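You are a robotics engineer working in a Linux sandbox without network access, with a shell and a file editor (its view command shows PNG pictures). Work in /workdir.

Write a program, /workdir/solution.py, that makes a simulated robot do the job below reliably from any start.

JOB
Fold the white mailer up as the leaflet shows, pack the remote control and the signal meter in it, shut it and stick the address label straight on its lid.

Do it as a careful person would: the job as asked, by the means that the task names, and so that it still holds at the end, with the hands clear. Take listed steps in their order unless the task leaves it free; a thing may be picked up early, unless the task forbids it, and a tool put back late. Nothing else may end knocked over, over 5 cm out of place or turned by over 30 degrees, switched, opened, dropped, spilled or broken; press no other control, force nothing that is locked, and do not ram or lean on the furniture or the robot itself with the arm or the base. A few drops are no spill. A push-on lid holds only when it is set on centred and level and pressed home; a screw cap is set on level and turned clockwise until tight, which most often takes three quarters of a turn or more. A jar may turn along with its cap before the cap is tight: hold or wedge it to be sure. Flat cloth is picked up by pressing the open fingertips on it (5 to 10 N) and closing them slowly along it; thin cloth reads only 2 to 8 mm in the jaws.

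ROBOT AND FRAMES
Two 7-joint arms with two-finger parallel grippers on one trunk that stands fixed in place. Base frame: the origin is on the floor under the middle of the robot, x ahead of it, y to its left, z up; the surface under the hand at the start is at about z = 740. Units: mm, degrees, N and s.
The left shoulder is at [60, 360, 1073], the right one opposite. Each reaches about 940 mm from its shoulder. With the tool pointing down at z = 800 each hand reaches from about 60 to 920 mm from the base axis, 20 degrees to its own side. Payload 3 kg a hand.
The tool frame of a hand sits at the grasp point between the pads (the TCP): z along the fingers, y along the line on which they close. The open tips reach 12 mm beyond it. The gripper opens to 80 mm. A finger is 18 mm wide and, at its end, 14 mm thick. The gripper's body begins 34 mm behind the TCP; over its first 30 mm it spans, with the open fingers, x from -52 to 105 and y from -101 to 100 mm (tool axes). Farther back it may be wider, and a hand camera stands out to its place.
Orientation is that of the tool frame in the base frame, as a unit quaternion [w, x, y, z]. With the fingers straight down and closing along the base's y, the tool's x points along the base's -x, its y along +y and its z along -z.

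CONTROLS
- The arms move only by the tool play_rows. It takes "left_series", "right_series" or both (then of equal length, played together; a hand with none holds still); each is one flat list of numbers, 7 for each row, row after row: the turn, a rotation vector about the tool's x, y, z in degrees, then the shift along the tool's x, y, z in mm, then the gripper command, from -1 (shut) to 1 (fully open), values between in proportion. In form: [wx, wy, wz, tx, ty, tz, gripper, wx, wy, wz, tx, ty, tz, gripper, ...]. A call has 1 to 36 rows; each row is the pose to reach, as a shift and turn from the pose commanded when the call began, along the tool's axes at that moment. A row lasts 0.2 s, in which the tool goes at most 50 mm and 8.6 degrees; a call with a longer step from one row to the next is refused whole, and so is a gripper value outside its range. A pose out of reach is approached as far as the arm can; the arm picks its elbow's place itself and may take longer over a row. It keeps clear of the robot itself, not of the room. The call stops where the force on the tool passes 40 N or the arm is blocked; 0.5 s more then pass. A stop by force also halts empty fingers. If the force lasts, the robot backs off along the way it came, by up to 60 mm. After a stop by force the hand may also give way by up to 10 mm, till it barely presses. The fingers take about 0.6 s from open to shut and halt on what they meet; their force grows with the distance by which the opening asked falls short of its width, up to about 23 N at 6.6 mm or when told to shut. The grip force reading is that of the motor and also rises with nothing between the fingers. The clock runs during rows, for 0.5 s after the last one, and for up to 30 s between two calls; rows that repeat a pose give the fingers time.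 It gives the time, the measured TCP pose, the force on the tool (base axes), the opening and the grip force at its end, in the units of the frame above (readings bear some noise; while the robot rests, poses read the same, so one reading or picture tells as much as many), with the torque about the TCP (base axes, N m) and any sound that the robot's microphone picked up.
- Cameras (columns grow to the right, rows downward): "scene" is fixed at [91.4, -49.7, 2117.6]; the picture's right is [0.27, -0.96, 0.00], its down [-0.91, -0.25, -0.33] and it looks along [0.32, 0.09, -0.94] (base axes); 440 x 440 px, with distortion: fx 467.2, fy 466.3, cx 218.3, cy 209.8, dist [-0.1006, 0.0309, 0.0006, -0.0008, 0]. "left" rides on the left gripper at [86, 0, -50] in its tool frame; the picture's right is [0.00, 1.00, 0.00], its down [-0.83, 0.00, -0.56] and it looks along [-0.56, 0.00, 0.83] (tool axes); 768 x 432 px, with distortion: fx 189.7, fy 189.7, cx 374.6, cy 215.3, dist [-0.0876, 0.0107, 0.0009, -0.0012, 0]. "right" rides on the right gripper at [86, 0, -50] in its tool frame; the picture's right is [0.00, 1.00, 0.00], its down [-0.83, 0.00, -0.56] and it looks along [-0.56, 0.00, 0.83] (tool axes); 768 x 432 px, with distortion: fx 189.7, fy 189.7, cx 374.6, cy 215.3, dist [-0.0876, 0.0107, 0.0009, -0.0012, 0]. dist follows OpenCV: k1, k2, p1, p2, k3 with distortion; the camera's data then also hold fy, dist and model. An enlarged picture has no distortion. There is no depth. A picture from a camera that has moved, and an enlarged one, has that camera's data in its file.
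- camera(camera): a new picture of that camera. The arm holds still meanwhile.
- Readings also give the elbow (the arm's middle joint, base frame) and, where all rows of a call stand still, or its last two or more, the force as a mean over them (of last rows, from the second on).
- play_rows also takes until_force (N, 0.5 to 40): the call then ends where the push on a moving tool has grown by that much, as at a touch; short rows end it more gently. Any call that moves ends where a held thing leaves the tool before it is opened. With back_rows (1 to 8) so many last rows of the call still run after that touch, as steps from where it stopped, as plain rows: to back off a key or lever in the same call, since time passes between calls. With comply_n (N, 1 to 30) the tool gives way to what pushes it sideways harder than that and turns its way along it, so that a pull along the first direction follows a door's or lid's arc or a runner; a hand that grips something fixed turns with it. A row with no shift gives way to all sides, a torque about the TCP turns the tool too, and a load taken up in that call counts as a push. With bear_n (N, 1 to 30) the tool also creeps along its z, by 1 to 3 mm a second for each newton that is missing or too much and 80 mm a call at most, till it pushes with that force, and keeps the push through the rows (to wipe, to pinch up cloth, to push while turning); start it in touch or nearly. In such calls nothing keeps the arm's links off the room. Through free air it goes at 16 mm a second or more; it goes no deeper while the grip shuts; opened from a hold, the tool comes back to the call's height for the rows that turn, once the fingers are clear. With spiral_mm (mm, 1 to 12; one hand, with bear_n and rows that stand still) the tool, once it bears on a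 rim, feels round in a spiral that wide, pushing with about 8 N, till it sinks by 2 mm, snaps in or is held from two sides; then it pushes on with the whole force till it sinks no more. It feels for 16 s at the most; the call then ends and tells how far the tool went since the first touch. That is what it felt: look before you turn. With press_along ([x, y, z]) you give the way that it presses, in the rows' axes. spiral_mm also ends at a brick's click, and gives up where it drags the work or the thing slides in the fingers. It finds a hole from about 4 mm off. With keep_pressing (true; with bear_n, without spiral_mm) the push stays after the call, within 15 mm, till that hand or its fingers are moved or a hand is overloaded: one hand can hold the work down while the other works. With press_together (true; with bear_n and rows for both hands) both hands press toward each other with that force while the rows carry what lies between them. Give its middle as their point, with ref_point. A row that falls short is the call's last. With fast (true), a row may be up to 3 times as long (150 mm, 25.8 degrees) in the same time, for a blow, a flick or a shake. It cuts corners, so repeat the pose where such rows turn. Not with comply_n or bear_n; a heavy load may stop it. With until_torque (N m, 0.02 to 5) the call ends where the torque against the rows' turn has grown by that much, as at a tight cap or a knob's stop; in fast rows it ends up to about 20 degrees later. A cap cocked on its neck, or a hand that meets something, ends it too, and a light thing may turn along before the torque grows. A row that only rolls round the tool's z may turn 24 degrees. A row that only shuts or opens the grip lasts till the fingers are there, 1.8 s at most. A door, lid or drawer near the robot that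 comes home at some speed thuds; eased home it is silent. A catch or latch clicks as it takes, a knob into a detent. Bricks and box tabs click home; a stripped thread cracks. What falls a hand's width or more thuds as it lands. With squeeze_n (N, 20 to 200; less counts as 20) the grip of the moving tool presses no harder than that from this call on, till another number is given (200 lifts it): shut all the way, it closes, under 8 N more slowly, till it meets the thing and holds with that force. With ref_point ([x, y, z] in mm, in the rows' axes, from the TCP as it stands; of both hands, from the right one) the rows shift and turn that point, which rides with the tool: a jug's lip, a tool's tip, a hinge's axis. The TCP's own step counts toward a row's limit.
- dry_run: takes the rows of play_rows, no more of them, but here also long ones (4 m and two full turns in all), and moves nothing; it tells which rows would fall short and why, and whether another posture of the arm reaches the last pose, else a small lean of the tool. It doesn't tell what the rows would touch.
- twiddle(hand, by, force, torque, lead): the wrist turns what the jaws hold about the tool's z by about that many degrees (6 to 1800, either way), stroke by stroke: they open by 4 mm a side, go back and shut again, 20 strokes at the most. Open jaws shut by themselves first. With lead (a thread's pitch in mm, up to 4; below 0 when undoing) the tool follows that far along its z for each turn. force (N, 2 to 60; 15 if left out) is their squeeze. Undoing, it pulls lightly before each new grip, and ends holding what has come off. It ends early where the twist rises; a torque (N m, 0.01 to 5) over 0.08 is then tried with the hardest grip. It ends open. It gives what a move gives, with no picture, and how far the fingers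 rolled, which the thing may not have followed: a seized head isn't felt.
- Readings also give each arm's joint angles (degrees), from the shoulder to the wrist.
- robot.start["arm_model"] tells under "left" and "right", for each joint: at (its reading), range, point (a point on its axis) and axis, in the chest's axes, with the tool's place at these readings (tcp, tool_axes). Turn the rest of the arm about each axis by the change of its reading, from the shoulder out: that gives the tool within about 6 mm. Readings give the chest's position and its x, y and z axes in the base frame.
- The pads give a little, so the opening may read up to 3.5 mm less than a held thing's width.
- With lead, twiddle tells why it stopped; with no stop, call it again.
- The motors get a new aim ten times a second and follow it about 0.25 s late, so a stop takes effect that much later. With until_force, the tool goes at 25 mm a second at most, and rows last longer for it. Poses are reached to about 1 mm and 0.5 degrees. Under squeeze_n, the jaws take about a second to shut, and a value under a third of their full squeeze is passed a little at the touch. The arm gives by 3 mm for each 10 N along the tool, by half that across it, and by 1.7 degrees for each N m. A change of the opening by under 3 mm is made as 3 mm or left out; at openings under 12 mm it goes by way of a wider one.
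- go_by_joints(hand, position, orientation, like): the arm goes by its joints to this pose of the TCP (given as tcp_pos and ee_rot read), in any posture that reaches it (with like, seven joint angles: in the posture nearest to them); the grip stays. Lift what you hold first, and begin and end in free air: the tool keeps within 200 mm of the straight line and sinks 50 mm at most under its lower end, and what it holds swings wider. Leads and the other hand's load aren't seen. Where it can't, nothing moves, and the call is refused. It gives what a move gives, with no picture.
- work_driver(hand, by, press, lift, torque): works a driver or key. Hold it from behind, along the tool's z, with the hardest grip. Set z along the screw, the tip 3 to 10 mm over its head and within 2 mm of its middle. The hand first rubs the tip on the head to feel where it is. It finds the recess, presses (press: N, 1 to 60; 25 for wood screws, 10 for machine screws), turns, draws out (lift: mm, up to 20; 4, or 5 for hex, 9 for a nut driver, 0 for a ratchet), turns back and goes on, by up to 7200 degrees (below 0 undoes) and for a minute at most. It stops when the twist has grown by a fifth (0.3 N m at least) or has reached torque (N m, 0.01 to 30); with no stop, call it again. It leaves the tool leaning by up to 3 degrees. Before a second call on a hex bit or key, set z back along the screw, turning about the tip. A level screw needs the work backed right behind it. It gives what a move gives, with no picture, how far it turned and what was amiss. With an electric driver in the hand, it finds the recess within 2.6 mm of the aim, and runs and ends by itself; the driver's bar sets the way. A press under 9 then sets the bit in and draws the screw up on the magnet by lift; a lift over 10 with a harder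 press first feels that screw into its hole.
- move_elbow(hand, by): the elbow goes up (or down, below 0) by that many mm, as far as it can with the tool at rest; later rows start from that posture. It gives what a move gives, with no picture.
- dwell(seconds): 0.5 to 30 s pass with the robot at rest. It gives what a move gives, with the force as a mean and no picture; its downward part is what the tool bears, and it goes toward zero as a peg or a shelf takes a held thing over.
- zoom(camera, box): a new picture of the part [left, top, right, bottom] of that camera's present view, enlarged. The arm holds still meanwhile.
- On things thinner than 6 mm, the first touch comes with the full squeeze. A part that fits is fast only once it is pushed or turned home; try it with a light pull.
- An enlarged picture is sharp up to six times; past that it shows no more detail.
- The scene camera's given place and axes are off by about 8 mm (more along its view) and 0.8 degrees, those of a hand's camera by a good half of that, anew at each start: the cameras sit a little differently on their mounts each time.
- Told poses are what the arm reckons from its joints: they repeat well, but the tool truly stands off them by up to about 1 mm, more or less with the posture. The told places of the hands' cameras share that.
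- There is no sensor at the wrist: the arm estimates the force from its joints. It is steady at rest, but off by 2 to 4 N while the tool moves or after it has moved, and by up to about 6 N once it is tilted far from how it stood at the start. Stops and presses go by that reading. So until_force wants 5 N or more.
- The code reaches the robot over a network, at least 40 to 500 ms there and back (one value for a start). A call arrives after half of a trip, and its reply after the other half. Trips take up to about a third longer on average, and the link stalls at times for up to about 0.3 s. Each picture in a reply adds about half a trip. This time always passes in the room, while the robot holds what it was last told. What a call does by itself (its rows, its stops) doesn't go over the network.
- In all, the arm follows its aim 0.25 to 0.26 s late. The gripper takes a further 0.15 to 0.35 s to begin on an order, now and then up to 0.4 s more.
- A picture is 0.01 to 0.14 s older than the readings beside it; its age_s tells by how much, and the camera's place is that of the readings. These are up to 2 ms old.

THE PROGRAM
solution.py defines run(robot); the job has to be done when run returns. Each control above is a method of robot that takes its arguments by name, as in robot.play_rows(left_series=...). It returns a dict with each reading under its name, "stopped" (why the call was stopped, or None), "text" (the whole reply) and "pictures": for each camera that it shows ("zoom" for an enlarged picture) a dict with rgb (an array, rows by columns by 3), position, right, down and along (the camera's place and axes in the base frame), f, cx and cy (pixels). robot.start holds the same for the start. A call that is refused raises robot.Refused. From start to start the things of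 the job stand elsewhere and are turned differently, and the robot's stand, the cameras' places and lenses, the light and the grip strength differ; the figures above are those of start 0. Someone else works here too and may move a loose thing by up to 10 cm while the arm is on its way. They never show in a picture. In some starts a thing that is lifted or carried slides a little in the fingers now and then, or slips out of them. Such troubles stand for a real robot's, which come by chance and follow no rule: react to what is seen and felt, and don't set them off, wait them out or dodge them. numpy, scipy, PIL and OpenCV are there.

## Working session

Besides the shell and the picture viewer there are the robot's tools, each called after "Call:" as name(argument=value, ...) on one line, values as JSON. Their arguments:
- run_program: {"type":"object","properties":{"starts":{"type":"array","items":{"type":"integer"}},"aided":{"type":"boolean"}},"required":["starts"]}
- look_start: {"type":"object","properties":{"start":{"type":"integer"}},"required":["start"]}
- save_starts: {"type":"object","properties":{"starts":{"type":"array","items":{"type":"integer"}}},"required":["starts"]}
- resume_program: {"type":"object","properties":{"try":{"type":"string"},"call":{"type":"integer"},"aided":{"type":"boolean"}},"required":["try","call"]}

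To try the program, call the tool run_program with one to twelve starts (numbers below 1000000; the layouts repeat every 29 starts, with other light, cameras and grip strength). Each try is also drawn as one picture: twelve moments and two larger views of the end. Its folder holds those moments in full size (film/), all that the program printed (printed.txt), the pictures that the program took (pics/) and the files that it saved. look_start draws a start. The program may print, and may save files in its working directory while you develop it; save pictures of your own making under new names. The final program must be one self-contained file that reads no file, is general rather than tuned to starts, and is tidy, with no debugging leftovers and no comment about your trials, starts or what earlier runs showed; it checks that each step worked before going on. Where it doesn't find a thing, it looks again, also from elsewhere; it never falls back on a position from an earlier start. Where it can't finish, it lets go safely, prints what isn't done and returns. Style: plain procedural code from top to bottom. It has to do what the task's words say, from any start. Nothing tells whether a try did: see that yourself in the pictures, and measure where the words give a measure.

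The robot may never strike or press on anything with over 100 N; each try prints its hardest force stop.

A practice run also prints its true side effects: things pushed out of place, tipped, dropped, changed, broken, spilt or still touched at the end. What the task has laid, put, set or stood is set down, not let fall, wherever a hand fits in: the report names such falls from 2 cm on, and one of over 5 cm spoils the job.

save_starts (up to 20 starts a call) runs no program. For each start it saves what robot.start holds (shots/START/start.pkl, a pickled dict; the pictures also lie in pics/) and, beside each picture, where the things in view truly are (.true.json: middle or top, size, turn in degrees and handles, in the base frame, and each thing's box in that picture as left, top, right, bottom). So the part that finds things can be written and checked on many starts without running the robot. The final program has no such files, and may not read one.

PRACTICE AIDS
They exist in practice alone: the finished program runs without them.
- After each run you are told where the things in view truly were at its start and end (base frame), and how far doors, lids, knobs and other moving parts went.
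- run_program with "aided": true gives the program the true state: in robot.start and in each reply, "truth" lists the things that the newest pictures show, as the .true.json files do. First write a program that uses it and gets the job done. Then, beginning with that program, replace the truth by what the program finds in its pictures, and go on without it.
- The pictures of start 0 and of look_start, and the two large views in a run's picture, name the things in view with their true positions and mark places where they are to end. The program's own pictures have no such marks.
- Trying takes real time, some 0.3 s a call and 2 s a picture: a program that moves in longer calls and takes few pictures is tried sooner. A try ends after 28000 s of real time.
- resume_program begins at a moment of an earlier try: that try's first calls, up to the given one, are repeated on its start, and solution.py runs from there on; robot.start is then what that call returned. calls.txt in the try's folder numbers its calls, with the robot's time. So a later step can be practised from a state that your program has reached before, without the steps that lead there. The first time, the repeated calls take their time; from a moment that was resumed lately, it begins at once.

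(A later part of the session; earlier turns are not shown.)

```bash
cd /workdir; cat src/d_plan.py src/e_fold.py
```

```text
# ---------------------------------------------------------------- room to work

# The room that the card and the hands take in each stage: rectangles of the mailer's frame and their lowest height.
SIDES = (rectangle(-222, 222, -55, 55), 0)
FLAT = [SIDES, (rectangle(-140, 140, -60, 200), 0), (rectangle(-80, 80, 200, 265), 0)]
ROLLING = [SIDES, (rectangle(-100, 100, 0, 180), 45), (rectangle(0, 256, -45, -15), 0),
           (rectangle(0, 343, -63, 23), 46), (rectangle(-200, 255, -160, 80), 57)]
ZONES = {
    "front": FLAT + [(rectangle(-140, 140, -140, 0), 0), (rectangle(-160, 160, -230, 230), 25)],
    "flaps": FLAT + [(rectangle(-175, 175, 155, 185), 0), (rectangle(0, 110, 180, 374), 31),
                     (rectangle(0, 150, 180, 285), 31), (rectangle(-260, 260, 60, 222), 46)],
    "ears": [SIDES, (rectangle(-140, 140, -60, 212), 0), (rectangle(-80, 80, 212, 236), 40),
             (rectangle(-286, 286, -104, 104), 48), (rectangle(-245, 245, -195, 195), 70)],
    "right": ROLLING,
    "left": [(outline * (-1, 1), z) for outline, z in ROLLING],
    "lid": [(rectangle(-115, 115, -200, 300), 5), (rectangle(-130, 130, -270, 360), 70)],
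}
# How near to the robot the mailer may lie in each stage, for the sake of the elbows.
NEAREST = {"front": 380, "flaps": 312, "ears": 420, "right": 400, "left": 400, "lid": 400}
LEFT_FROM = 44  # where the mailer lies farther left than this, the left hand works on its far end

CORNERS = np.array([(1, -1), (1, 1), (-1, 1), (-1, -1)])

# Points on the body of a hand, its camera and its wrist, in the tool's frame.
HAND = np.array([(x, y, z) for x in (-31, 31) for y in range(-102, 103, 17) for z in (-34, -100)]
                + [(x, y, -160) for x in (-45, 45) for y in (-45, 45)]
                + [(-52, 17, -46), (-52, -17, -46), (68, 0, -57), (86, 12, -45), (86, -12, -45), (105, 0, -68)], float)


def heights(names, margin=10):
    """How high some things stand over each cell of the map, with a margin round them."""
    top = np.full(GRID.shape[:2], -1.0)
    for name in names:
        if name == "box":
            for panel, plate in plates("box").items():
                points = corners({panel: plate})
                hull = cv2.convexHull(np.float32(points[:, :2]))[:, 0]
                top = np.maximum(top, np.where(covered([hull], (0, 0, 0), 6), points[:, 2].max() - TABLE + 1, -1))
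            continue
        height = SIZES[name][3] + 5
        if name == "leaflet":
            height = np.clip(((GRID - place(name)[:2]) @ unit(world[name, "yaw"] + 90) + margin) * 1.4, 3, 275)
        top = np.maximum(top, np.where(covered([footprint(name)], place(name), margin), height, -1))
    return top


def under(image, points):
    """The values of a map under points (x, y)."""
    column, row = np.moveaxis(np.round(cells(points)).astype(int), -1, 0)
    return image[np.clip(row, 0, image.shape[0] - 1), np.clip(column, 0, image.shape[1] - 1)]


def hand_points(axes, opening):
    """Points on a hand and its fingertips, from the TCP, along the base's axes."""
    fingers = [(x, y * (opening / 2 + 13), 12) for x in (-9, 9) for y in (-1, 1)]
    return np.vstack([HAND, fingers]) @ axes.T


def collides(top, pose):
    points = pose[0] + hand_points(*pose[1:])
    return np.any(under(top, points) > points[:, 2] - TABLE)


def within_reach(hand, pose):
    distance = np.linalg.norm((pose[0] - SHOULDER[hand])[:2])
    return 305 < distance < 820 and -195 < natural_joints(hand, *pose[:2])[6] < 105


def wrist_roll(hand, pose):
    """How far the last joint has to turn from where the hand is to a pose."""
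    return abs(natural_joints(hand, *pose[:2])[6] - natural_joints(hand, *arm[hand][:2])[6])


def filled(zone):
    """Points (u, v, z) that fill a zone."""
    blocks = []
    for outline, z in zone:
        (u0, v0), (u1, v1) = outline.min(axis=0), outline.max(axis=0)
        grid = np.meshgrid(np.linspace(u0, u1, int((u1 - u0) / 25) + 2), np.linspace(v0, v1, int((v1 - v0) / 25) + 2), [z])
        blocks.append(np.stack(grid, -1).reshape(-1, 3))
    return np.vstack(blocks)


def loose_items():
    return [name for name in ITEMS if name not in world["packed"]]


def spread_over(outline, places):
    """An outline laid at each of many places."""
    places = np.array(places)
    cosine, sine = unit(places[:, 2])[..., None]
    u, v = outline[:, :2].T
    return places[:, None, :2] + np.stack([cosine * u - sine * v, sine * u + cosine * v], -1)


def crowding(stage, places, margin):
    """A cost for each of some places: what would be in the way there in a stage, or how it is too near the robot."""
    points = filled(ZONES[stage])
    spots = spread_over(points, places)
    if stage == "flaps":
        spots = np.where(places[:, 1, None, None] > LEFT_FROM, spread_over(points * (-1, 1, 1), places), spots)
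    depths = [np.maximum(0, (under(heights(names, margin), spots) - points[:, 2]).max(axis=1))
              for names in (("label", "leaflet"), *zip(loose_items()))]
    nearest = max(world["edge"] + (110 if stage == "lid" else 62), NEAREST[stage] - 6) + margin
    cost = 15 * depths[0] + sum(20 * (depth > 0) for depth in depths[1:]) + 25 * np.maximum(0, nearest - places[:, 0])
    before_feeder = np.linalg.norm(places[:, :2] - laid((0, -140), place("label")), axis=1)
    return cost + 3 * np.maximum(0, 190 - before_feeder) * (stage == "lid")


def work_place(stage, start, facing):
    """A place for a stage with the mailer turned about as facing, fit for later stages if may be; or the start."""
    grid = np.meshgrid(np.arange(310, 640, 8), np.arange(-160, 260, 8), facing + np.array([-10, 0, 10]))
    places = np.vstack([np.stack(grid, -1).reshape(-1, 3), start])
    cost = (3 * abs(wrap(places[:, 2] - facing)) + 0.25 * abs(places[:, 0] - 450) + 0.003 * (places[:, 1] - 20) ** 2
            + 0.05 * np.linalg.norm(places[:, :2] - start[:2], axis=1))
    cost[:-1] += crowding(stage, places[:-1], 12) + 60
    cost[-1] += crowding(stage, places[-1:], 5)[0] + 100 * max(0, abs(wrap(start[2] - facing)) - 13)
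    if np.argmin(cost) == len(cost) - 1:
        return start
    later = list(ZONES)[list(ZONES).index(stage) + 1:-1]
    suits = np.cumprod([crowding(name, places[:-1], 12) <= 40 for name in later], axis=0)
    return places[np.argmin(cost[:-1] - 25 * np.sum(suits, axis=0))]


def between(start, goal, about=(0, 0)):
    """Places at small steps from one to another, with a point of the mailer going in a straight line."""
    first, last = laid(about, start), laid(about, goal)
    count = int(max(np.linalg.norm(last - first) / 12, abs(goal[2] - start[2]) / 3)) + 1
    yaws = np.linspace(start[2], goal[2], count + 1)[1:]
    middles = np.linspace(first, last, count + 1)[1:]
    return [np.array([*(middle - np.array(about) @ np.array([unit(yaw), unit(yaw + 90)])), yaw])
            for middle, yaw in zip(middles, yaws)]


def stances():
    """For each hand and each side for its camera, the cells of the map on which its shut fingers can stand."""
    top, found = heights(("label", "leaflet"), 14), {}
    for hand in HANDS:
        distance = np.linalg.norm(GRID - SHOULDER[hand][:2], axis=-1)
        for camera in (270, 315, 0, 240, 45):
            free = (distance > 278) & (distance < 820) & (GRID[..., 0] > 230)
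            for x, y, z in hand_points(tool(mirrored(hand, camera), where=SQUARE), 0):
                free &= np.roll(top, (-round(x / CELL), -round(y / CELL)), (0, 1)) <= z + 12
            found[hand, camera] = free
    return found


def strokes(path, stands):
    """Split a path into stretches, each made with the fingers in two opposite corners: (grips, places) each."""
    spots = spread_over(CORNERS * (154, 68), path)
    found, first = [], 0
    while first < len(path) - 1:
        options = []
        for right, left in zip(range(4), (2, 3, 0, 1)):
            apart = spots[first:, left, 1] - spots[first:, right, 1]
            grips, length = {}, len(path)
            for hand, corner in (("right", right), ("left", left)):
                runs = {camera: np.append(under(free, spots[first:, corner]) & (apart > -20), False).argmin()
                        for (owner, camera), free in stands.items() if owner == hand}
                camera = max(runs, key=runs.get)
                grips[hand] = (CORNERS[corner], tool(mirrored(hand, camera), where=SQUARE))
                length = min(length, runs[camera])
            options.append((length, apart[:length + 1].min(), grips))
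        length, _, grips = max(options, key=lambda option: option[:2])
        if length < 2:
            return None
        found.append((grips, path[first:first + length]))
        first += length - 1
    return found


def plan_slide(start, goal):
    """Strokes that take the flat blank clear of things: slide it to a free spot, turn it there, slide it on."""
    middle = (0, 45)
    outline = np.vstack([rim(panel, 14)[0] for panel in BLANK if np.ptp(panel, axis=0).min() > 14])
    gaps = [cv2.distanceTransform(np.uint8(~covered([footprint(name)], place(name))), cv2.DIST_L2, 5) * CELL
            for name in ("label", "leaflet", *loose_items())]
    gaps[1] = np.minimum(gaps[1], np.maximum(GRID[..., 0] - 180, 0))
    short, paths = wrap(goal[2] - start[2]), []
    for swing in (short, short - np.sign(short) * 360)[:1 + (abs(short) > 120)]:
        end = np.array([*goal[:2], start[2] + swing])
        paths.append([start] + between(start, end, middle))
        for x in np.arange(max(world["edge"] + 110, 380), world["leaflet", "x"] - 180, 25):
            for y in range(-100, 230, 30):
                first, second = (np.array([*((x, y) - laid(middle, (0, 0, yaw))), yaw]) for yaw in (start[2], end[2]))
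                paths.append([start] + between(start, first) + between(first, second, middle) + between(second, end))
    best, stands = (np.inf, None), stances()
    for path in paths:
        spots = spread_over(outline, path[1:])
        room = [under(gap, spots).min(axis=1) for gap in gaps]
        cost = (len(path) + sum(np.sum(np.maximum(0, 16 - gap) ** 2) / 8 for gap in room[:2])
                + sum(25 * (gap.min() < 10) for gap in room[2:]))
        if cost < best[0] and (plan := strokes(path, stands)):
            best = min(best, (cost + 10 * len(plan), plan), key=lambda option: option[0])
    if best[1] is None:
        raise Trouble("the blank cannot be taken hold of")
    return best[1]


def room_taken(stage, where, path):
    """The cells that have to be free of loose things for a stage and for the way to it."""
    taken = covered([outline for outline, z in ZONES[stage] if z < 25], where, 4)
    fingers = [rectangle(139, 174, 52, 88) * corner for corner in CORNERS if world["front"] < 60]
    for step in path:
        taken |= covered(plan_view() + fingers, step, 6)
    return taken


# ---------------------------------------------------------------- sliding the mailer about

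def in_corner(where, corner, axes, gap, z):
    """Shut fingers in a corner between an ear and a side wall of the flat blank."""
    half = abs(spin(where[2]).T @ axes)[:2, :2] @ (9, 13)
    return at(*corner * (half + (140.2, 53.8) + gap), z, axes, 0, where=where)


def slide_blank(grips, path):
    """Carry the blank along between fingers that stand in two opposite corners, just clear of the table."""
    def both(places, *spots):
        return {hand: [in_corner(where, *grip, gap, table[hand] + z) for where in places for gap, z in spots]
                for hand, grip in grips.items()}

    bring_hands({hand: in_corner(path[0], *grip, 5, 170) for hand, grip in grips.items()})
    table = feel_table({hand: in_corner(path[0], *grip, 5, 0) for hand, grip in grips.items()})
    move(both(path[:1], (5, 1.3), (2.2, 1.3)), mm=2.5)
    move(both(path, (2.2, 1.3)), mm=6.5)
    move(both(path[-1:], (2.2, 1.3), (5.5, 1.5), (5.5, 6), (5.5, 60)), mm=20)
    set_place("box", path[-1])


def wall_grip(hand, z=38, opening=0, where=None, u=64):
    """Fingers astride the standing front wall."""
    return at(SIDE[hand] * u, -53, z, tool(mirrored(hand, 0), 18, mirrored(hand, 180), where), opening, where=where)


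def pinch_card(hand):
    if jaws(hand, 0, 5) < 1.0:
        raise Trouble("the card was not between the fingers")


def drag(path):
    """Take the mailer along a path by its front wall."""
    hand = max(HANDS, key=lambda hand: min(
        400 + (hand == "right"), *(np.linalg.norm((wall_grip(hand, where=where, u=100)[0] - SHOULDER[hand])[:2])
                                   for where in path)))
    bring_hands({hand: wall_grip(hand, 170, 26, u=30), OTHER[hand]: aside(OTHER[hand])})
    go(hand, wall_grip(hand, 75, 26, u=30))
    go(hand, wall_grip(hand, 42, 26, u=30), mm=10)
    pinch_card(hand)
    go(hand, *[wall_grip(hand, 42, where=where, u=30) for where in path], mm=15)
    set_place("box", path[-1])
    jaws(hand, 22)
    go(hand, wall_grip(hand, 90, 22, u=30), mm=20)


def make_ready(stage):
    """Bring the mailer to a place with room for a stage, and move loose things out of that room."""
    facing = mirrored(world["front hand"], 0) if stage == "lid" else -90
    for _ in range(9):
        start = place("box")
        goal = work_place(stage, start, facing)
        path, plan = [], None
        if world["front"] < 60 and np.any(goal != start):
            plan = plan_slide(start, goal)
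            path = [where for _, places in plan for where in places]
        elif np.any(goal != start):
            path = between(start, (*goal[:2], start[2] + wrap(goal[2] - start[2])))
        taken = room_taken(stage, goal, path)
        in_the_way = [name for name in loose_items() if np.any(taken & covered([footprint(name)], place(name)))]
        if not in_the_way and not path:
            return
        try:
            if in_the_way:
                park(in_the_way[0], taken)
            elif plan:
                slide_blank(*plan[0])
            else:
                drag(path)
        except (Trouble, arm["robot"].Refused) as trouble:
            recover(trouble)
        look()
    raise Trouble("the mailer could not be brought to a free place")


# ---------------------------------------------------------------- creasing the flat flaps

def on_flap(angle, radius, above):
    """Distance from the crease and height of a point by a flap that stands at an angle."""
    return radius * unit(angle) + above * unit(angle + 90) + (0, 1.5)


def flap_finger(u, v, azimuth, camera, lean=0):
    """Gives the poses that put the outer corner of the leading finger at a distance from a crease and a height."""
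    axes = leaning(camera, lean)
    lead = -np.sign(along_box(axes[:, 1])[:2] @ unit(azimuth))

    def finger(distance, z, opening=0):
        return lowest_at(*(distance * unit(azimuth) + (u, v)), z, axes, opening, lead * (opening / 2 + 13))
    return finger


def hold_down(hand, u, v, axes, against=(0, 0), opening=80, newtons=28):
    """Pin the card to the table with open fingers, leaning against the push that is to come."""
    for z, mm in ((40, 40), (9, 11), (3, 2)):
        go(hand, lowest_at(u, v, z, axes, opening), mm=mm)
    bear(hand, newtons)
    bear(hand, newtons, spin(world["box", "yaw"]) @ np.append((force(hand)[:2] - against) / 3.5, 0), rows=3)


def pry_up(fingers, length, angles):
    """Push on the edges of flaps and take them up by friction, so that they stay a little off the table."""
    def edge(hand, radius, part, sink=0):
        distance, z = on_flap(np.interp(part, (0, 1), (np.clip(angles[hand] - 5, 0, 25), 51)), radius, -0.5)
        return fingers[hand](distance, table[hand] + z - sink)

    def through(*spots):
        return {hand: [edge(hand, *spot) for spot in spots] for hand in fingers}

    table = feel_table({hand: finger(length + 6, 0) for hand, finger in fingers.items()})
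    if min(angles.values()) > 13:
        return
    move(through((length + 5, 0), (length + 2, 0)), mm=2.5)
    radius = length - edge_on(through(*[(length - step, 0, 0.3 + 0.2 * step) for step in range(7)]), 8.5)
    move(through(*[(radius, part) for part in np.linspace(0.06, 1, 13)]), mm=9)
    if min(np.linalg.norm(measured(hand)[0] - arm[hand][0]) for hand in fingers) < 1.5:
        raise Trouble("a flap slipped off the finger")
    move({hand: [edge(hand, length + 6, 1), *[finger(length + 6, table[hand] + z) for z in (0.6 * length, 8, 2)]]
          for hand, finger in fingers.items()}, mm=12)


def sweep_over(fingers, length, angle, radius, seconds=6):
    """Take raised flaps up, fold them far over and keep them there, so that they spring back to upright."""
    def through(*spots):
        return {hand: [finger(*spot) for spot in spots] for hand, finger in fingers.items()}

    path = []
    for now in np.interp(np.linspace(0, 1, 29), (0, 0.6, 1), (12, 90, angle)):
        distance, z = on_flap(now, radius, -1.5)
        if now <= 90:
            distance, z = on_flap(now, length - 3, -1.5) - (0, np.interp(now, (45, 90), (8, length - 3 - radius)))
        path.append((distance, max(z, 2.8), np.clip((now - 40) * 1.2, 0, 80)))
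    move(through(*path[:-2]), mm=7)
    edge_on(through(*np.linspace(path[-3], path[-1], 5)[1:]), 15)
    wait(seconds)
    move(through(*path[-3:-13:-2], (28, radius, 80), (28, 90, 80)), mm=20)


def raise_front_wall():
    hand = "left" if world["box", "y"] < 0 else "right"
    other, sign = OTHER[hand], SIDE[hand]
    finger, holder = flap_finger(sign * 24, -51.5, -90, mirrored(hand, 0), 22), leaning(mirrored(other, 0), 22)
    bring_hands({hand: at(sign * 45, -130, 160, leaning(mirrored(hand, 0), 22)),
                 other: at(-sign * 60, 30, 160, holder, 80)}, *HANDS)
    hold_down(other, -sign * 24, 30, holder, (0, 5))
    pry_up({hand: finger}, 59, {hand: world["front"]})
    lift_off(other)
    hold_down(other, -sign * 24, 125, holder, (0, 5))
    sweep_over({hand: finger}, 59, 159, 44)
    lift_off(other)
    world["front"] = 88.0


def crease_tuck():
    hand = "left" if world["box", "y"] > LEFT_FROM else "right"
    other, sign = OTHER[hand], SIDE[hand]
    finger, holder = flap_finger(sign * 24, 210.1, 90, mirrored(hand, 0), 22), leaning(mirrored(other, 0), 22)
    bring_hands({hand: at(sign * 60, 270, 160, leaning(mirrored(hand, 0), 22)),
                 other: at(-sign * 60, 90, 160, holder, 80)}, *HANDS)
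    hold_down(other, -sign * 24, 90, holder, (0, -5))
    pry_up({hand: finger}, 52.4, {hand: world["tuck"]})
    sweep_over({hand: finger}, 52.4, 115, 38)
    lift_off(other)
    world["tuck"] = 65.0


def crease_wings():
    """Both wings at once, so that the two pushes balance."""
    fingers = {hand: flap_finger(SIDE[hand] * 84.5, 170, mirrored(hand, 0), 270) for hand in HANDS}
    bring_hands({hand: finger(80, 160) for hand, finger in fingers.items()})
    pry_up(fingers, 48.5, {hand: world[hand + " wing"] for hand in HANDS})
    sweep_over(fingers, 48.5, 152, 27)
    world["left wing"] = world["right wing"] = 88.0


# ---------------------------------------------------------------- standing the walls up

def raise_back_wall():
    """Carry the lid forward by a wing, keeping it about level, so that the back wall folds over the floor."""
    hand = "left" if world["box", "y"] > LEFT_FROM else "right"
    other, sign = OTHER[hand], SIDE[hand]

    def wing(wall, lid, opening=0, above=4):
        spot = (51.5, 1.5) + 59 * unit(wall) + 26 * unit(lid) + above * unit(lid + 90)
        return at(sign * 84.5, *spot, leaning(270, lid), opening)

    holder, wall, lid = leaning(270, 24), world["back"], world["back"] + world["lid"]
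    bring_hands({other: lowest_at(-sign * 150, -10, 150, leaning(270, 10), 80), hand: wing(wall, lid, 36, 160)}, hand)
    go(other, lowest_at(-sign * 150, -22, 40, holder, 80))
    hold_down(other, -sign * 40, -22, holder, (0, -4), newtons=27)
    go(hand, wing(wall, lid, 36, 60))
    go(hand, wing(wall, lid, 36), mm=14)
    pinch_card(hand)
    go(hand, *[wing(now, np.interp(now, (0, 30, 70, 147), (0, 14, 8, 10)))
               for now in np.linspace(wall + 5, 147, 32)], mm=10)
    edge_on({hand: [wing(now, 10) for now in (150, 153, 156, 159)]}, 15)
    wait(6)
    go(hand, *[wing(now, 10) for now in range(140, 89, -10)], mm=12)
    go(hand, *[wing(90, 10, 30)] * 3, wing(90, 10, 30, 80), at(sign * 140, 90, 180, tool(270), 30))
    lift_off(other, 30)
    go(other, lowest_at(-sign * 40, -26, 130, holder, 80))
    world["back"], world["lid"] = 83.0, -77.0


def fold_ears(hand):
    """Swing the two ears on a hand's side far in, while the other hand pins the opposite side down."""
    other, sign = OTHER[hand], SIDE[hand]

    def ear(end, angle, opening=0, z=31):
        wall = world[end] - 90
        axes = leaning(mirrored(hand, -angle), 12) if end == "back" else tool(mirrored(hand, 180 + angle))
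        u, v = (92.3, 51.5) + 38 * unit(-angle) - (0, 15 * np.sin(np.radians(wall)))
        return at(sign * u, v if end == "back" else -v, z, axes, opening, (0, 0, 12))

    holder = tool(mirrored(other, 0))
    bring_hands({other: at(-sign * 200, 0, 150, holder, 64), hand: ear("back", 90, 80, 150)})
    hold_down(other, -sign * 180, 0, holder, opening=64, newtons=28)
    for end, least in (("back", 5), ("front", 12)):
        name = f"{hand} {end} ear"
        if world[name] > 65:
            continue
        start = max(least, world[name])
        go(hand, ear(end, 90, 80, 110), ear(end, start, 80, 110), ear(end, start, 80, 70))
        go(hand, ear(end, start, 80), mm=14)
        pinch_card(hand)
        go(hand, *[ear(end, angle) for angle in np.linspace(start, 148, 20)], mm=12)
        edge_on({hand: [ear(end, angle) for angle in (152, 156, 160)]}, 12)
        wait(8)
        go(hand, *[ear(end, angle) for angle in np.linspace(146, 90, 8)], *[ear(end, 90, 30)] * 3,
           ear(end, 90, 30, 110), mm=20)
        world[name] = 86.0
    lift_off(other)


def roll_side(hand):
    """Stand a side wall up and roll its inner wall over the ears, while the other hand holds the front wall."""
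    other, sign = OTHER[hand], SIDE[hand]

    def finger(u, z, opening=0, v=-30, tilt=0, inner=False):
        across = sign * (1 if inner else -1) * np.sign(along_box(tool(270)[:, 1])[0]) * (opening / 2 + 13)
        return at(sign * u, v, z, tool(270, tilt, mirrored(hand, 180)), opening, (0, across, 12))

    def hem(distance, z, opening=0):
        return finger(160 + distance, z, opening)

    bring_hands({other: wall_grip(other, 125, 36), hand: finger(226, 160)}, other)
    go(other, wall_grip(other, 75, 36))
    go(other, wall_grip(other, 38, 36), mm=13)
    pinch_card(other)
    pry_up({hand: hem}, 57, {hand: world[hand + " inner"] + world[hand + " outer"]})
    go(hand, finger(214, 2.8), finger(210, 16), finger(204, 32, 12), finger(184, 61, 12), finger(160, 81, 12), mm=6)
    arc = [(95.8, 1.5) + 100.3 * unit(angle + 22.5) for angle in range(35, 93, 3)]
    go(hand, *[finger(*spot, 12) for spot in arc], *[finger(*arc[-1], 12, tilt=tilt) for tilt in range(0, 36, 5)])
    over = []
    for angle in np.linspace(142, 215, 18):
        sink = np.clip((angle - 142) / 15, 0, 1) * np.array([1.5 * unit(angle)[1], 2.5])
        over.append(finger(*((95.4, 60.5) + 14.8 * unit(angle - 22) - sink), 12, tilt=max(0, 195 - angle), inner=True))
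    go(hand, *over, finger(44, 70, 12), mm=4, degrees=5)
    go(hand, *[finger(44, 70, 70)] * 3)
    astride = [(44, 70, 70, -30), (45, 54, 62, -20), (51, 40, 40, -10), (63, 31, 23, 0), (72, 31, 13, 0)]
    for stretch in zip(astride, astride[1:]):
        persist(hand, *[finger(*spot) for spot in np.linspace(*stretch, 8)[1:]])
    seat_tab(hand)
    go(other, *[wall_grip(other, 38, 30)] * 3, wall_grip(other, 120, 30))
    for part in ("outer", "top", "inner"):
        world[f"{hand} {part}"] = 90.0


def seat_tab(hand):
    """Hold the inner wall against the ears with one finger and press it down with the palm, till its tab clicks."""
    def astride(z, opening, u, tilt=0):
        return at(SIDE[hand] * u, 0, z, tool(270, tilt, mirrored(hand, 0)), opening)

    go(hand, *[astride(31, 28, 86)] * 3, astride(22.5, 28, 86), mm=4)
    clicks = arm["clicks"]
    for newtons in (24, 28, 31, 31):
        clicked = arm["clicks"] > clicks
        go(hand, *[astride(22.5, 2 * (99 - u), u) for u in (87.5, 89, 90.5, 92)], *[astride(22.5, 0, 92.3)] * 4)
        if not 7.5 < width(hand) < 12:
            raise Trouble("the side wall did not roll over the ears")
        go(hand, *[astride(23, 15, 92.3)] * 3, astride(23, 15, 97), mm=1.5)
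        free, z = force(hand)[2], 14
        go(hand, astride(z, 15, 97), mm=1.5)
        for u, tilt in ((97, 1.5), (97, 3), (96, 3), (97.5, 4), (95, 4)):
            z -= np.clip((newtons - force(hand)[2] + free) / 3.5, -2, 3)
            go(hand, *[astride(z, 15, u, tilt)] * 9, mm=1.2, slack=30)
            if seated := arm["clicks"] > clicks and tip(hand)[2] < 16.8:
                break
        go(hand, astride(22.5, 15, 94), mm=4)
        if seated or clicked:
            break
    go(hand, *[astride(22.5, 40, 92.3)] * 4, astride(90, 40, 92.3))
```

```bash
cd /workdir; cat src/f_pack.py src/g_label.py src/h_run.py
```

```text
# ---------------------------------------------------------------- the remote control and the meter

def item_grip(where, camera, z, opening=0, roll=0):
    return at(0, 0, z, tool(camera, roll, 90, where), opening, where=where)


def outward_camera(hand, where):
    """Of an item's two ends, the azimuth of the one that points to a hand's own side."""
    return 0 if SIDE[hand] * np.sin(np.radians(where[2])) < 0 else 180


def pick_up(hand, name):
    """Take an item from the table by its long sides. Gives the side of it on which the camera is."""
    breadth = SIZES[name][1]
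    bring_hands({hand: item_grip(place(name), outward_camera(hand, place(name)), 200, 80),
                 OTHER[hand]: aside(OTHER[hand])})
    if relocate(hand, name) == np.inf:
        search_for(name)
    for _ in range(4):
        camera = outward_camera(hand, place(name))
        top = heights(("box", "label", "leaflet"))
        if collides(top, item_grip(place(name), camera, 6, breadth + 24)):
            camera = 180 - camera
        if wrist_roll(hand, item_grip(place(name), camera, 75)) > 60:
            rise()
            travel(hand, item_grip(place(name), camera, 200, 80))
        go(hand, item_grip(place(name), camera, 75, 80), mm=25)
        moved = relocate(hand, name)
        if moved < 12:
            break
        if moved == np.inf:
            search_for(name)
    else:
        raise Trouble(f"the {name} does not lie still")
    camera = min((0, 180), key=lambda side: np.linalg.norm(tool(side, where=place(name)) - arm[hand][1]))
    go(hand, item_grip(place(name), camera, 32, breadth + 22), mm=12)
    if not go(hand, item_grip(place(name), camera, 6, breadth + 22), mm=5, until_force=9):
        raise Trouble(f"a finger came down on something by the {name}")
    if abs(jaws(hand, 0, 6) - breadth) > 4:
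        raise Trouble(f"the {name} was not between the fingers")
    arm["holding"] = (hand, place(name), camera)
    carry(hand, name, item_grip(place(name), camera, 40))
    return camera


def carry(hand, name, *way):
    go(hand, *way, mm=20, degrees=6)
    if abs(width(hand) - SIZES[name][1]) > 6:
        arm["holding"] = None
        raise Trouble(f"the {name} slipped out of the fingers")


def set_down(hand, where, camera):
    go(hand, item_grip(where, camera, 40), mm=20, degrees=6)
    go(hand, item_grip(where, camera, 5), mm=3, until_force=7)
    arm["holding"] = None
    jaws(hand, width(hand) + 16)
    go(hand, shifted(hand, (0, 0, 60)), mm=20)


def search_for(name):
    """Look over the whole table for a thing that is not where it was."""
    rise()
    for x in (420, 560):
        bring_hands({hand: watching(hand, x, 30 - SIDE[hand] * 280, 400) for hand in HANDS})
        if find([wide_view(hand) for hand in HANDS], name):
            return
    raise Trouble(f"the {name} was not found")


def park(name, taken):
    """Lay an item down on the nearest free part of the table."""
    hand = "left" if world[name, "y"] > world["box", "y"] else "right"
    camera = pick_up(hand, name)
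    start = place(name)
    things = ["label", "leaflet", *(other for other in loose_items() if other != name)]
    busy = taken | (heights(["box", *things]) > 0) | ~on_table(15) | (abs(GRID[..., 1]) < 310)
    room = cv2.distanceTransform(np.uint8(~busy), cv2.DIST_L2, 5) * CELL
    top, outline = heights(["box", *things]), rim(footprint(name), 10)[0][:, :2]
    options = []
    for middle in GRID[::4, ::4][room[::4, ::4] > 30]:
        for swing in (0, 45, -45, 90, -90):
            where = np.array([*middle, start[2] + swing])
            gap = under(room, laid(outline, where)).min()
            options.append((np.linalg.norm(middle - start[:2]) + abs(swing) / 2 + 12 * max(0, 40 - gap), *where))
    for _, *where in sorted(options):
        pose = item_grip(where, camera, 6, 80)
        if within_reach(hand, pose) and wrist_roll(hand, pose) < 130 and not collides(top, pose):
            carry(hand, name, item_grip(start, camera, 130), item_grip(where, camera, 130))
            set_down(hand, where, camera)
            set_place(name, where)
            return
    raise Trouble(f"there is no free place for the {name}")


def pack(name):
    """Lower an item lengthwise into the box, till it or the palm is just short of touching."""
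    hand = "left" if world[name, "y"] > world["box", "y"] else "right"
    camera, where = pick_up(hand, name), place("box")
    inside = mirrored(hand, 0)
    z = 31 if world["packed"] else 19.5
    carry(hand, name, item_grip(place(name), camera, 135))
    if wrist_roll(hand, item_grip(where, inside, 135)) > 120:
        travel(hand, item_grip(where, inside, 150))
    carry(hand, name, item_grip(where, inside, 135, roll=4), item_grip(where, inside, 80, roll=4))
    go(hand, item_grip(where, inside, z, roll=4), mm=3.5, until_force=8)
    if tip(hand)[2] > z + 14:
        raise Trouble(f"the {name} caught on the rim")
    arm["holding"] = None
    jaws(hand, SIZES[name][1] + 7)
    go(hand, shifted(hand, (0, 0, 110)), mm=15)


def lies_inside(name):
    """Whether both cameras see the item's colour over the floor of the box."""
    kind, height, least = ("dark", 19, 1000) if name == "remote" else ("yellow", 35, 300)
    seen = np.min([table_map([close_view(hand, "box")], kind, height) for hand in HANDS], axis=0)
    return np.sum(seen[covered([rectangle(-64, 64, -30, 40)], place("box"))]) * CELL ** 2 > least


# ---------------------------------------------------------------- the lid

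def on_lid(swing, radius, tuck=0, further=0, above=1.5):
    """(v, z) by the outside of the lid, or further on by the tuck flap. The swing is 0 laid back and 180 shut."""
    return (52.5, 60.5) + radius * unit(swing) + further * unit(swing + tuck) + above * unit(swing + tuck - 90)


def fence(azimuth, distance, z=36):
    """Open fingers that lean in on the front or the back wall."""
    return at(*(distance + 3) * unit(azimuth), z, leaning(azimuth, 45), 80, (-6, 0, 9))


def swing_lid(front, back):
    """Take the lid far over from behind, so that it stays about upright, while the other hand steadies the box."""
    pusher, holder = leaning(90, 55), leaning(270, 28)

    def behind(swing, gap=0):
        clear = 3 + gap + 14 * max(0, unit(35 - swing)[1])
        return at(0, *on_lid(swing, 86, above=1.5 + clear), pusher, 50, (np.interp(swing, (115, 135), (-6, 6)), 0, 9))

    start = np.clip(world["back"] + world["lid"], 0, 90)
    first = behind(start, 5)
    away = first[0] - 45 * pusher[:, 2] + (0, 0, -15)
    bring_hands({back: (away + (0, 0, 100), *first[1:]), front: at(0, -51.5, 170, holder, 60)})
    move({back: [(away, *first[1:])], front: [at(0, -51.5, 80, holder, 60)]}, mm=20)
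    go(front, at(0, -51.5, 59, holder, 60), mm=2.5)
    bear(front, 18)
    go(back, first, *[behind(swing) for swing in np.linspace(start, 100, 26)], mm=10)
    wait(3)
    lift_off(front, 10)
    go(front, at(0, -85, 68, holder, 80), fence(270, 75), mm=15)
    go(front, fence(270, 53.3), mm=6)
    go(back, *[behind(swing) for swing in np.linspace(100, 127, 8)], mm=10)
    wait(2)
    go(front, fence(270, 120, 45), mm=15)
    go(back, *[behind(swing) for swing in np.linspace(127, 150, 7)], mm=10)
    wait(4)
    go(back, *[behind(swing) for swing in np.linspace(150, 70, 14)], at(0, 140, 190, pusher, 50), mm=20)
    world["back"], world["lid"] = 88.0, 12.0


def tuck_in(front, back):
    """Astride lid and tuck flap, fold the flap in and press the lid home; the other hand backs the box."""
    camera = mirrored(front, 180)

    def pushing(swing, roll, opening, radius=80, up=0):
        axes = tool(camera, roll, 90)
        return at(0, *(on_lid(swing, radius) + (0, up)), axes, opening,
                  (0, np.sign(along_box(axes[:, 1])[1]) * opening / 2, 12))

    def squeezing(swing, tuck):
        lid, flap = on_lid(swing, 80), on_lid(swing, 99.6, tuck, 27)
        roll = np.degrees(np.arctan2(*(lid - flap)[::-1]))
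        return at(0, *(lid + flap) / 2, tool(camera, roll, 90), np.linalg.norm(lid - flap))

    start = min(world["back"] + world["lid"] - 8, 136)
    bring_hands({back: fence(90, 170, 130), front: at(0, 0, 240, tool(camera), 80)})
    go(front, pushing(start, -8, 80, 85, 70))
    go(front, *[pushing(swing, np.interp(swing, (90, 144), (-8, 5)), 80, np.interp(swing, (90, 144), (85, 80)))
                for swing in np.linspace(start, 144, 16)], mm=9, degrees=5)
    go(back, fence(90, 110, 45), fence(90, 70))
    go(back, fence(90, 53.3), mm=6)
    go(front, *[squeezing(144, tuck) for tuck in np.linspace(min(72, world["tuck"]), 114, 11)],
       *[squeezing(144, 114)] * 4, *[squeezing(swing, 114) for swing in np.linspace(144, 157, 8)], mm=6, degrees=5)
    roll = np.degrees(np.arcsin(along_box(arm[front][1][:, 2])[1]))
    go(front, *[pushing(swing, np.interp(swing, (157, 178), (roll, -3)), np.interp(swing, (157, 166), (28, 34)))
                for swing in np.linspace(157, 187, 30)], mm=6, degrees=5, slack=20)
    wait(2)
    go(front, pushing(170, -3, 34), at(0, -40, 200, tool(camera), 34), mm=10)
    go(back, fence(90, 70), fence(90, 170, 130))
    world["back"], world["lid"], world["tuck"] = 90.0, 90.0, 90.0


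# ---------------------------------------------------------------- the label

LABEL_U = 22  # the leaflet shows the label this far to the right of the lid's middle


def forward(hand, joints):
    """The pose of the tool, and a point on each joint's axis and its direction, at some joint angles."""
    start = arm["robot"].start
    model = start["arm_model"][hand]
    axes, origin = np.array(start["chest axes"]).T, np.array(start["chest position"], float)
    pivots, directions = [], []
    for pivot, direction, angle in zip(model["point"], model["axis"], joints - np.array(model["at"])):
        pivots.append(origin + axes @ pivot)
        directions.append(axes @ direction)
        axes = axes @ turn(direction, angle)
        origin = pivots[-1] - axes @ pivot
    return origin + axes @ model["tcp"], axes @ np.array(model["tool_axes"]).T, np.array(pivots), np.array(directions)


def solve_joints(hand, pose, joints):
    """Joint angles near the given ones that reach a pose well inside their ranges, or None."""
    low, high = np.array(arm["robot"].start["arm_model"][hand]["range"]).T + [[9], [-9]]
    for _ in range(40):
        position, axes, pivots, directions = forward(hand, joints)
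        error = np.append((pose[0] - position) / 300, cv2.Rodrigues(pose[1] @ axes.T)[0])
        if abs(error).max() < 0.004:
            return joints
        slopes = np.hstack([np.cross(directions, position - pivots) / 300, directions]).T
        for _ in range(2):
            step = np.degrees(slopes.T @ np.linalg.solve(slopes @ slopes.T + 0.003 * np.eye(6), error))
            slopes[:, ((joints <= low) & (step < 0)) | ((joints >= high) & (step > 0))] = 0
        joints = np.clip(joints + step * min(1, 25 / (abs(step).max() + 1e-9)), low, high)
    return None


def posture_for(hand, poses):
    """The posture at the first of some poses from which the arm passes them all most easily, and that ease."""
    low, high = np.array(arm["robot"].start["arm_model"][hand]["range"]).T
    best = (-np.inf, None)
    for wrist in (-110, -50, 50, 110):
        for roll in (-135, 45):
            path = [np.array([natural_joints(hand, *poses[0][:2])[0], 20, 0, 135, wrist, 50, roll], float)]
            for pose in poses:
                path.append(None if path[-1] is None else solve_joints(hand, pose, path[-1]))
            if path[-1] is None:
                continue
            path = np.array(path[1:])
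            pivots = np.array([forward(hand, joints)[2] for joints in path])
            ease = min(30, (path - low).min() * 1.5, (high - path).min() * 1.5, abs(path[:, 5]).min(),
                       45 - abs(np.diff(path, axis=0)).max(), (pivots[:, 3, 2].min() - 1080) / 4,
                       (pivots[:, 4:, 0].min() - 170) / 2, (pivots[:, 4:, 2].min() - TABLE - 120) / 2)
            if ease > best[0]:
                best = (ease, path[0])
    return best


def label_grip(where, grip, u, v, z, opening=0):
    """Jaws above and below the end of a label, which slopes down from them along v; the hand is skewed in its plane."""
    slope, skew, flip = grip
    axes = spin(where[2]) @ turn((1, 0, 0), -slope) @ spin(skew) @ np.array([(-flip, 0, 0), (0, 0, 1), (0, flip, 0)])
    return at(u, v, z, axes, opening, where=where)


def peel_poses(grip):
    """Above the feeder, round the label's free end, shut on it, and peeled off."""
    slope = grip[0]

    def by_bar(back, up, opening=0):
        v, z = (-22, 77) + back * unit(180 - slope) + up * unit(90 - slope)
        return label_grip(place("label"), grip, 0, v, z, opening)

    return ([by_bar(90, 60, 44), by_bar(40, 0, 44), by_bar(1, 0, 44)],
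            [by_bar(back, 0, opening) for back, opening in ((1, 36), (1, 30), (2, 24), (2, 18), (3, 12), (4, 6), (4, 0))],
            [by_bar(14, 3), by_bar(25, 12), by_bar(40, 34), by_bar(90, 70)])


def laying_poses(grip, u=LABEL_U, length=65):
    """Far edge on the lid, then down in an arc round that edge."""
    arc = [(44, 61) + (length - 0.5) * unit(180 - angle) for angle in range(grip[0] + 8, 19, -3)]
    return [label_grip(place("box"), grip, u, v, z) for v, z in [arc[0] + (0, 70), *arc, (45.5 - length, 73.5)]]


def showing_pose(grip):
    return label_grip(place("box"), grip, 0, -120, 170)


def choose_label_grip(hands, laying):
    """The hand, the grip and the postures that suit the feeder best and, if laying, the lid as well."""
    top = heights(("box", "leaflet") if laying else ("leaflet",))
    best = (-np.inf, None)
    for hand in hands:
        for slope, skew in ((36, 0), (38, -15), (38, 15), (41, -30), (41, 30), (45, 0), (45, -45), (45, 45), (54, 0)):
            penalty = abs(skew) / 8 + (slope - 36) / 2 + 6 * (SIDE[hand] * world["label", "y"] > 0)
            for flip in (1, -1):
                grip = (slope, skew, flip)
                near, _, away = peel_poses(grip)
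                ways = [near + away[2:]]
                if laying:
                    lay = laying_poses(grip)
                    ways.append([showing_pose(grip), lay[1], lay[-1], label_grip(place("box"), grip, LABEL_U, -75, 78)])
                if 30 - penalty > best[0] and not any(collides(top, pose) for pose in near):
                    eases, postures = zip(*(posture_for(hand, way) for way in ways))
                    if min(eases) - penalty > best[0]:
                        best = (min(eases) - penalty, (hand, grip, postures))
    if best[1] is None:
        raise Trouble("the label is out of reach")
    return best[1]


def measure_label():
    for _ in range(3):
        x, y, _ = place("label")
        bring_hands({"left": aside("left"), "right": watching("right", np.clip(x - 50, 370, 640), y, 270)})
        moved = relocate("right", "label")
        if moved < 20:
            return
        if moved == np.inf:
            search_for("label")
    raise Trouble("the label was not found")


def take_label(hand):
    """Peel the label off the feeder and hold it up in front of the box. Gives the grip."""
    measure_label()
    _, grip, (taking, showing) = choose_label_grip([hand], True)
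    near, shut, away = peel_poses(grip)
    other = OTHER[hand]
    travel(other, watching(other, 420, SIDE[hand] * 470, 400))
    travel(hand, near[0], taking)
    go(hand, *near[:2], mm=20)
    go(hand, near[2], mm=6)
    go(hand, *shut, *shut[-1:] * 4)
    go(hand, *away[:3], mm=4)
    go(hand, away[3], shifted(hand, away[3][0] - away[2][0] + (0, 0, 50)), mm=15)
    travel(hand, showing_pose(grip), showing)
    return grip


def label_in_hand(hand, grip):
    """See from the other hand how the label lies in the jaws: its skew, its offset sideways and its free length."""
    other, yaw = OTHER[hand], world["box", "yaw"]
    axes = spin(yaw) @ turn((1, 0, 0), -grip[0] - 4)
    jaws_at = point(0, -120, 170)
    middle = jaws_at + 23 * axes[:, 1]
    feeder = place("label")
    set_place("label", (*middle[:2], yaw))
    world["label", "rise"], world["label", "roll"] = middle[2] - TABLE - 75, -grip[0] - 4.0
    pose = at(0, 120, 330, tool(90), 80, CAMERA)
    travel(other, pose)
    go(other, pose, pose)
    tally = fit_edges([close_view(other, "label")], "label", {**loose("label", 6, 4), ("label", "roll"): 2})
    offset = (point(0, 0, 75 + world["label", "rise"], place("label")) - jaws_at) @ axes
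    skew = grip[1] + wrap(yaw - world["label", "yaw"]) * unit(grip[0])[0]
    set_place("label", feeder)
    world["label", "rise"] = world["label", "roll"] = 0.0
    if share(tally) < 0.4:
        raise Trouble("the label is not in the fingers")
    return skew, offset[0], 42 + offset[1]


def lay_label(hand):
    """Lay the far end on the lid, pin it with the other hand, and draw the finger out from under the near end."""
    other, grip = OTHER[hand], take_label(hand)
    skew, sideways, length = label_in_hand(hand, grip)
    grip, u, box = (grip[0], skew, grip[2]), LABEL_U - sideways, place("box")
    presser = leaning(90, 45)
    go(other, lowest_at(LABEL_U, 90, 120, presser, 20))
    poses = laying_poses(grip, u, length)
    go(hand, poses[0])
    go(hand, poses[1], mm=12)
    go(hand, *poses[2:], mm=4)
    go(other, lowest_at(LABEL_U, 31, 75, presser, 20), mm=12)
    go(other, lowest_at(LABEL_U, 31, 57, presser, 20), mm=3)
    go(hand, *[label_grip(box, grip, u, 45.5 - length + part / 4, 73.5 + part / 3, part) for part in (4, 8, 12, 12)])
    go(hand, label_grip(box, grip, u, -72, 77.5, 12), mm=2)
    go(hand, label_grip(box, grip, u, -120, 170, 12), mm=20)
    go(other, lowest_at(LABEL_U, 31, 75, presser, 20), mm=6)


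def press_label(hand):
    """Dab the label down from its far end to its near end."""
    axes = tool(270)
    bring_hands({OTHER[hand]: aside(OTHER[hand]), hand: at(LABEL_U, 30, 170, axes, 30)})
    go(hand, at(LABEL_U, 30, 75, axes, 30), mm=25)
    for v in (32, 16, 0, -16, -32):
        for opening in (0, 30):
            go(hand, shifted(hand, (0, 0, 5)), *[at(LABEL_U, v, 66, axes, opening)] * 2, mm=18)
            go(hand, at(LABEL_U, v, 54, axes, opening), mm=2, until_force=8)
    go(hand, at(LABEL_U, -32, 150, axes, 0), mm=20)


def label_is_on():
    """Whether the label's print shows where it belongs on the lid."""
    spots = point(0, 0, 0) + filled([(rectangle(LABEL_U - 24, LABEL_U + 24, -36, 36), 61)]) @ spin(world["box", "yaw"]).T
    view = close_view("right", "box")
    low, high = np.int32(project(view, spots).min(axis=0)), np.int32(project(view, spots).max(axis=0))
    patch = view["tones"][low[1]:high[1], low[0]:high[0], 1]
    return np.mean(patch < 0.7 * np.percentile(patch, 80)) > 0.04


# ---------------------------------------------------------------- the job

def recover(trouble):
    """Let go of whatever is held without dropping it, and take both hands up."""
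    print("Trouble:", trouble)
    try:
        if arm["holding"]:
            hand, where, camera = arm["holding"]
            go(hand, shifted(hand, (0, 0, TABLE + 150 - arm[hand][0][2])), item_grip(where, camera, 135), mm=20)
            set_down(hand, where, camera)
        for hand in (arm["busy"], OTHER[arm["busy"]]):
            if arm[hand][0][2] < TABLE + 195:
                if width(hand) > arm[hand][2] + 2:
                    jaws(hand, width(hand) + (24 if width(hand) < 30 else 6), slack=99)
                lift_off(hand, TABLE + 200 - arm[hand][0][2])
    except (Trouble, arm["robot"].Refused) as more:
        print("Trouble:", more)
    arm["holding"] = None
    for hand in HANDS:
        arm[hand] = (*measured(hand), arm[hand][2])


def achieve(what, step, done, stage=None, **hinges):
    """Do a step and look at the result, up to four times."""
    for _ in range(4):
        if stage:
            make_ready(stage)
        try:
            step()
        except (Trouble, arm["robot"].Refused) as trouble:
            recover(trouble)
        look(**hinges)
        if done():
            return
    raise Trouble(what + " failed")


def fasten(*hinges):
    """Note hinges that are now held square."""
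    world["fast"] = world["fast"] + hinges
    world.update(dict.fromkeys(hinges, 90.0))


def fold_box():
    swings = np.arange(0, 130, 6)
    achieve("raising the front wall", raise_front_wall, lambda: world["front"] > 72, "front", front=swings)
    achieve("creasing the tuck flap", crease_tuck, lambda: world["tuck"] > 45, "flaps", tuck=swings)
    achieve("creasing the wings", crease_wings, lambda: min(world["left wing"], world["right wing"]) > 70, "flaps",
            left_wing=swings, right_wing=swings)
    achieve("raising the back wall", raise_back_wall, lambda: world["back"] > 68, "ears", back=swings, lid=swings - 114)
    for hand in ("right", "left"):
        ears = [hand + " back ear", hand + " front ear"]
        achieve("folding the ears in", lambda: fold_ears(hand), lambda: min(world[ear] for ear in ears) > 65, "ears",
                **dict.fromkeys(ears, swings[:16]))
    for hand in ("right", "left"):
        parts = [f"{hand} {part}" for part in ("outer", "top", "inner")]
        achieve("rolling a side wall", lambda: roll_side(hand), lambda: world[parts[0]] > 82, hand,
                **dict.fromkeys(parts, swings[:16]))
        fasten("back", hand + " front ear", hand + " back ear", *parts)


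def fill_box():
    for name in ITEMS:
        achieve("packing the " + name, lambda: pack(name), lambda: lies_inside(name))
        world["packed"].append(name)


def shut_box():
    """The box is first turned with its front to the hand that is to bring the label."""
    front = world["front hand"] = choose_label_grip(HANDS, False)[0]
    swings = np.arange(-90, 97, 6)
    achieve("swinging the lid up", lambda: swing_lid(front, OTHER[front]), lambda: world["back"] + world["lid"] > 80,
            "lid", lid=swings)
    achieve("shutting the lid", lambda: tuck_in(front, OTHER[front]), lambda: world["back"] + world["lid"] > 174,
            lid=swings, tuck=np.arange(30, 120, 6))
    fasten("lid", "tuck", "left wing", "right wing")


def label_box():
    achieve("laying the label on the lid", lambda: lay_label(world["front hand"]), label_is_on)
    achieve("sticking the label on", lambda: press_label(world["front hand"]), label_is_on)


def run(robot):
    arm.update(robot=robot, reply=robot.start, clicks=0, holding=None, busy="right")
    arm.update({hand: (*measured(hand), 80) for hand in HANDS})
    world.update({(hand, k): 0.0 for hand in HANDS for k in range(6)}, **dict.fromkeys(PANELS, 0.0))
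    world.update(packed=[], fast=("floor",))
    set_place("box", (0, 0, 0))
    parts = [("finding the things", survey), ("folding the mailer", fold_box), ("packing it", fill_box),
             ("shutting it", shut_box), ("labelling it", label_box)]
    while parts:
        try:
            parts[0][1]()
        except (Trouble, robot.Refused) as trouble:
            recover(trouble)
            print("Not done:", ", ".join(name for name, _ in parts))
            return
        parts.pop(0)
    print("The mailer is folded, packed, shut and labelled.")
```

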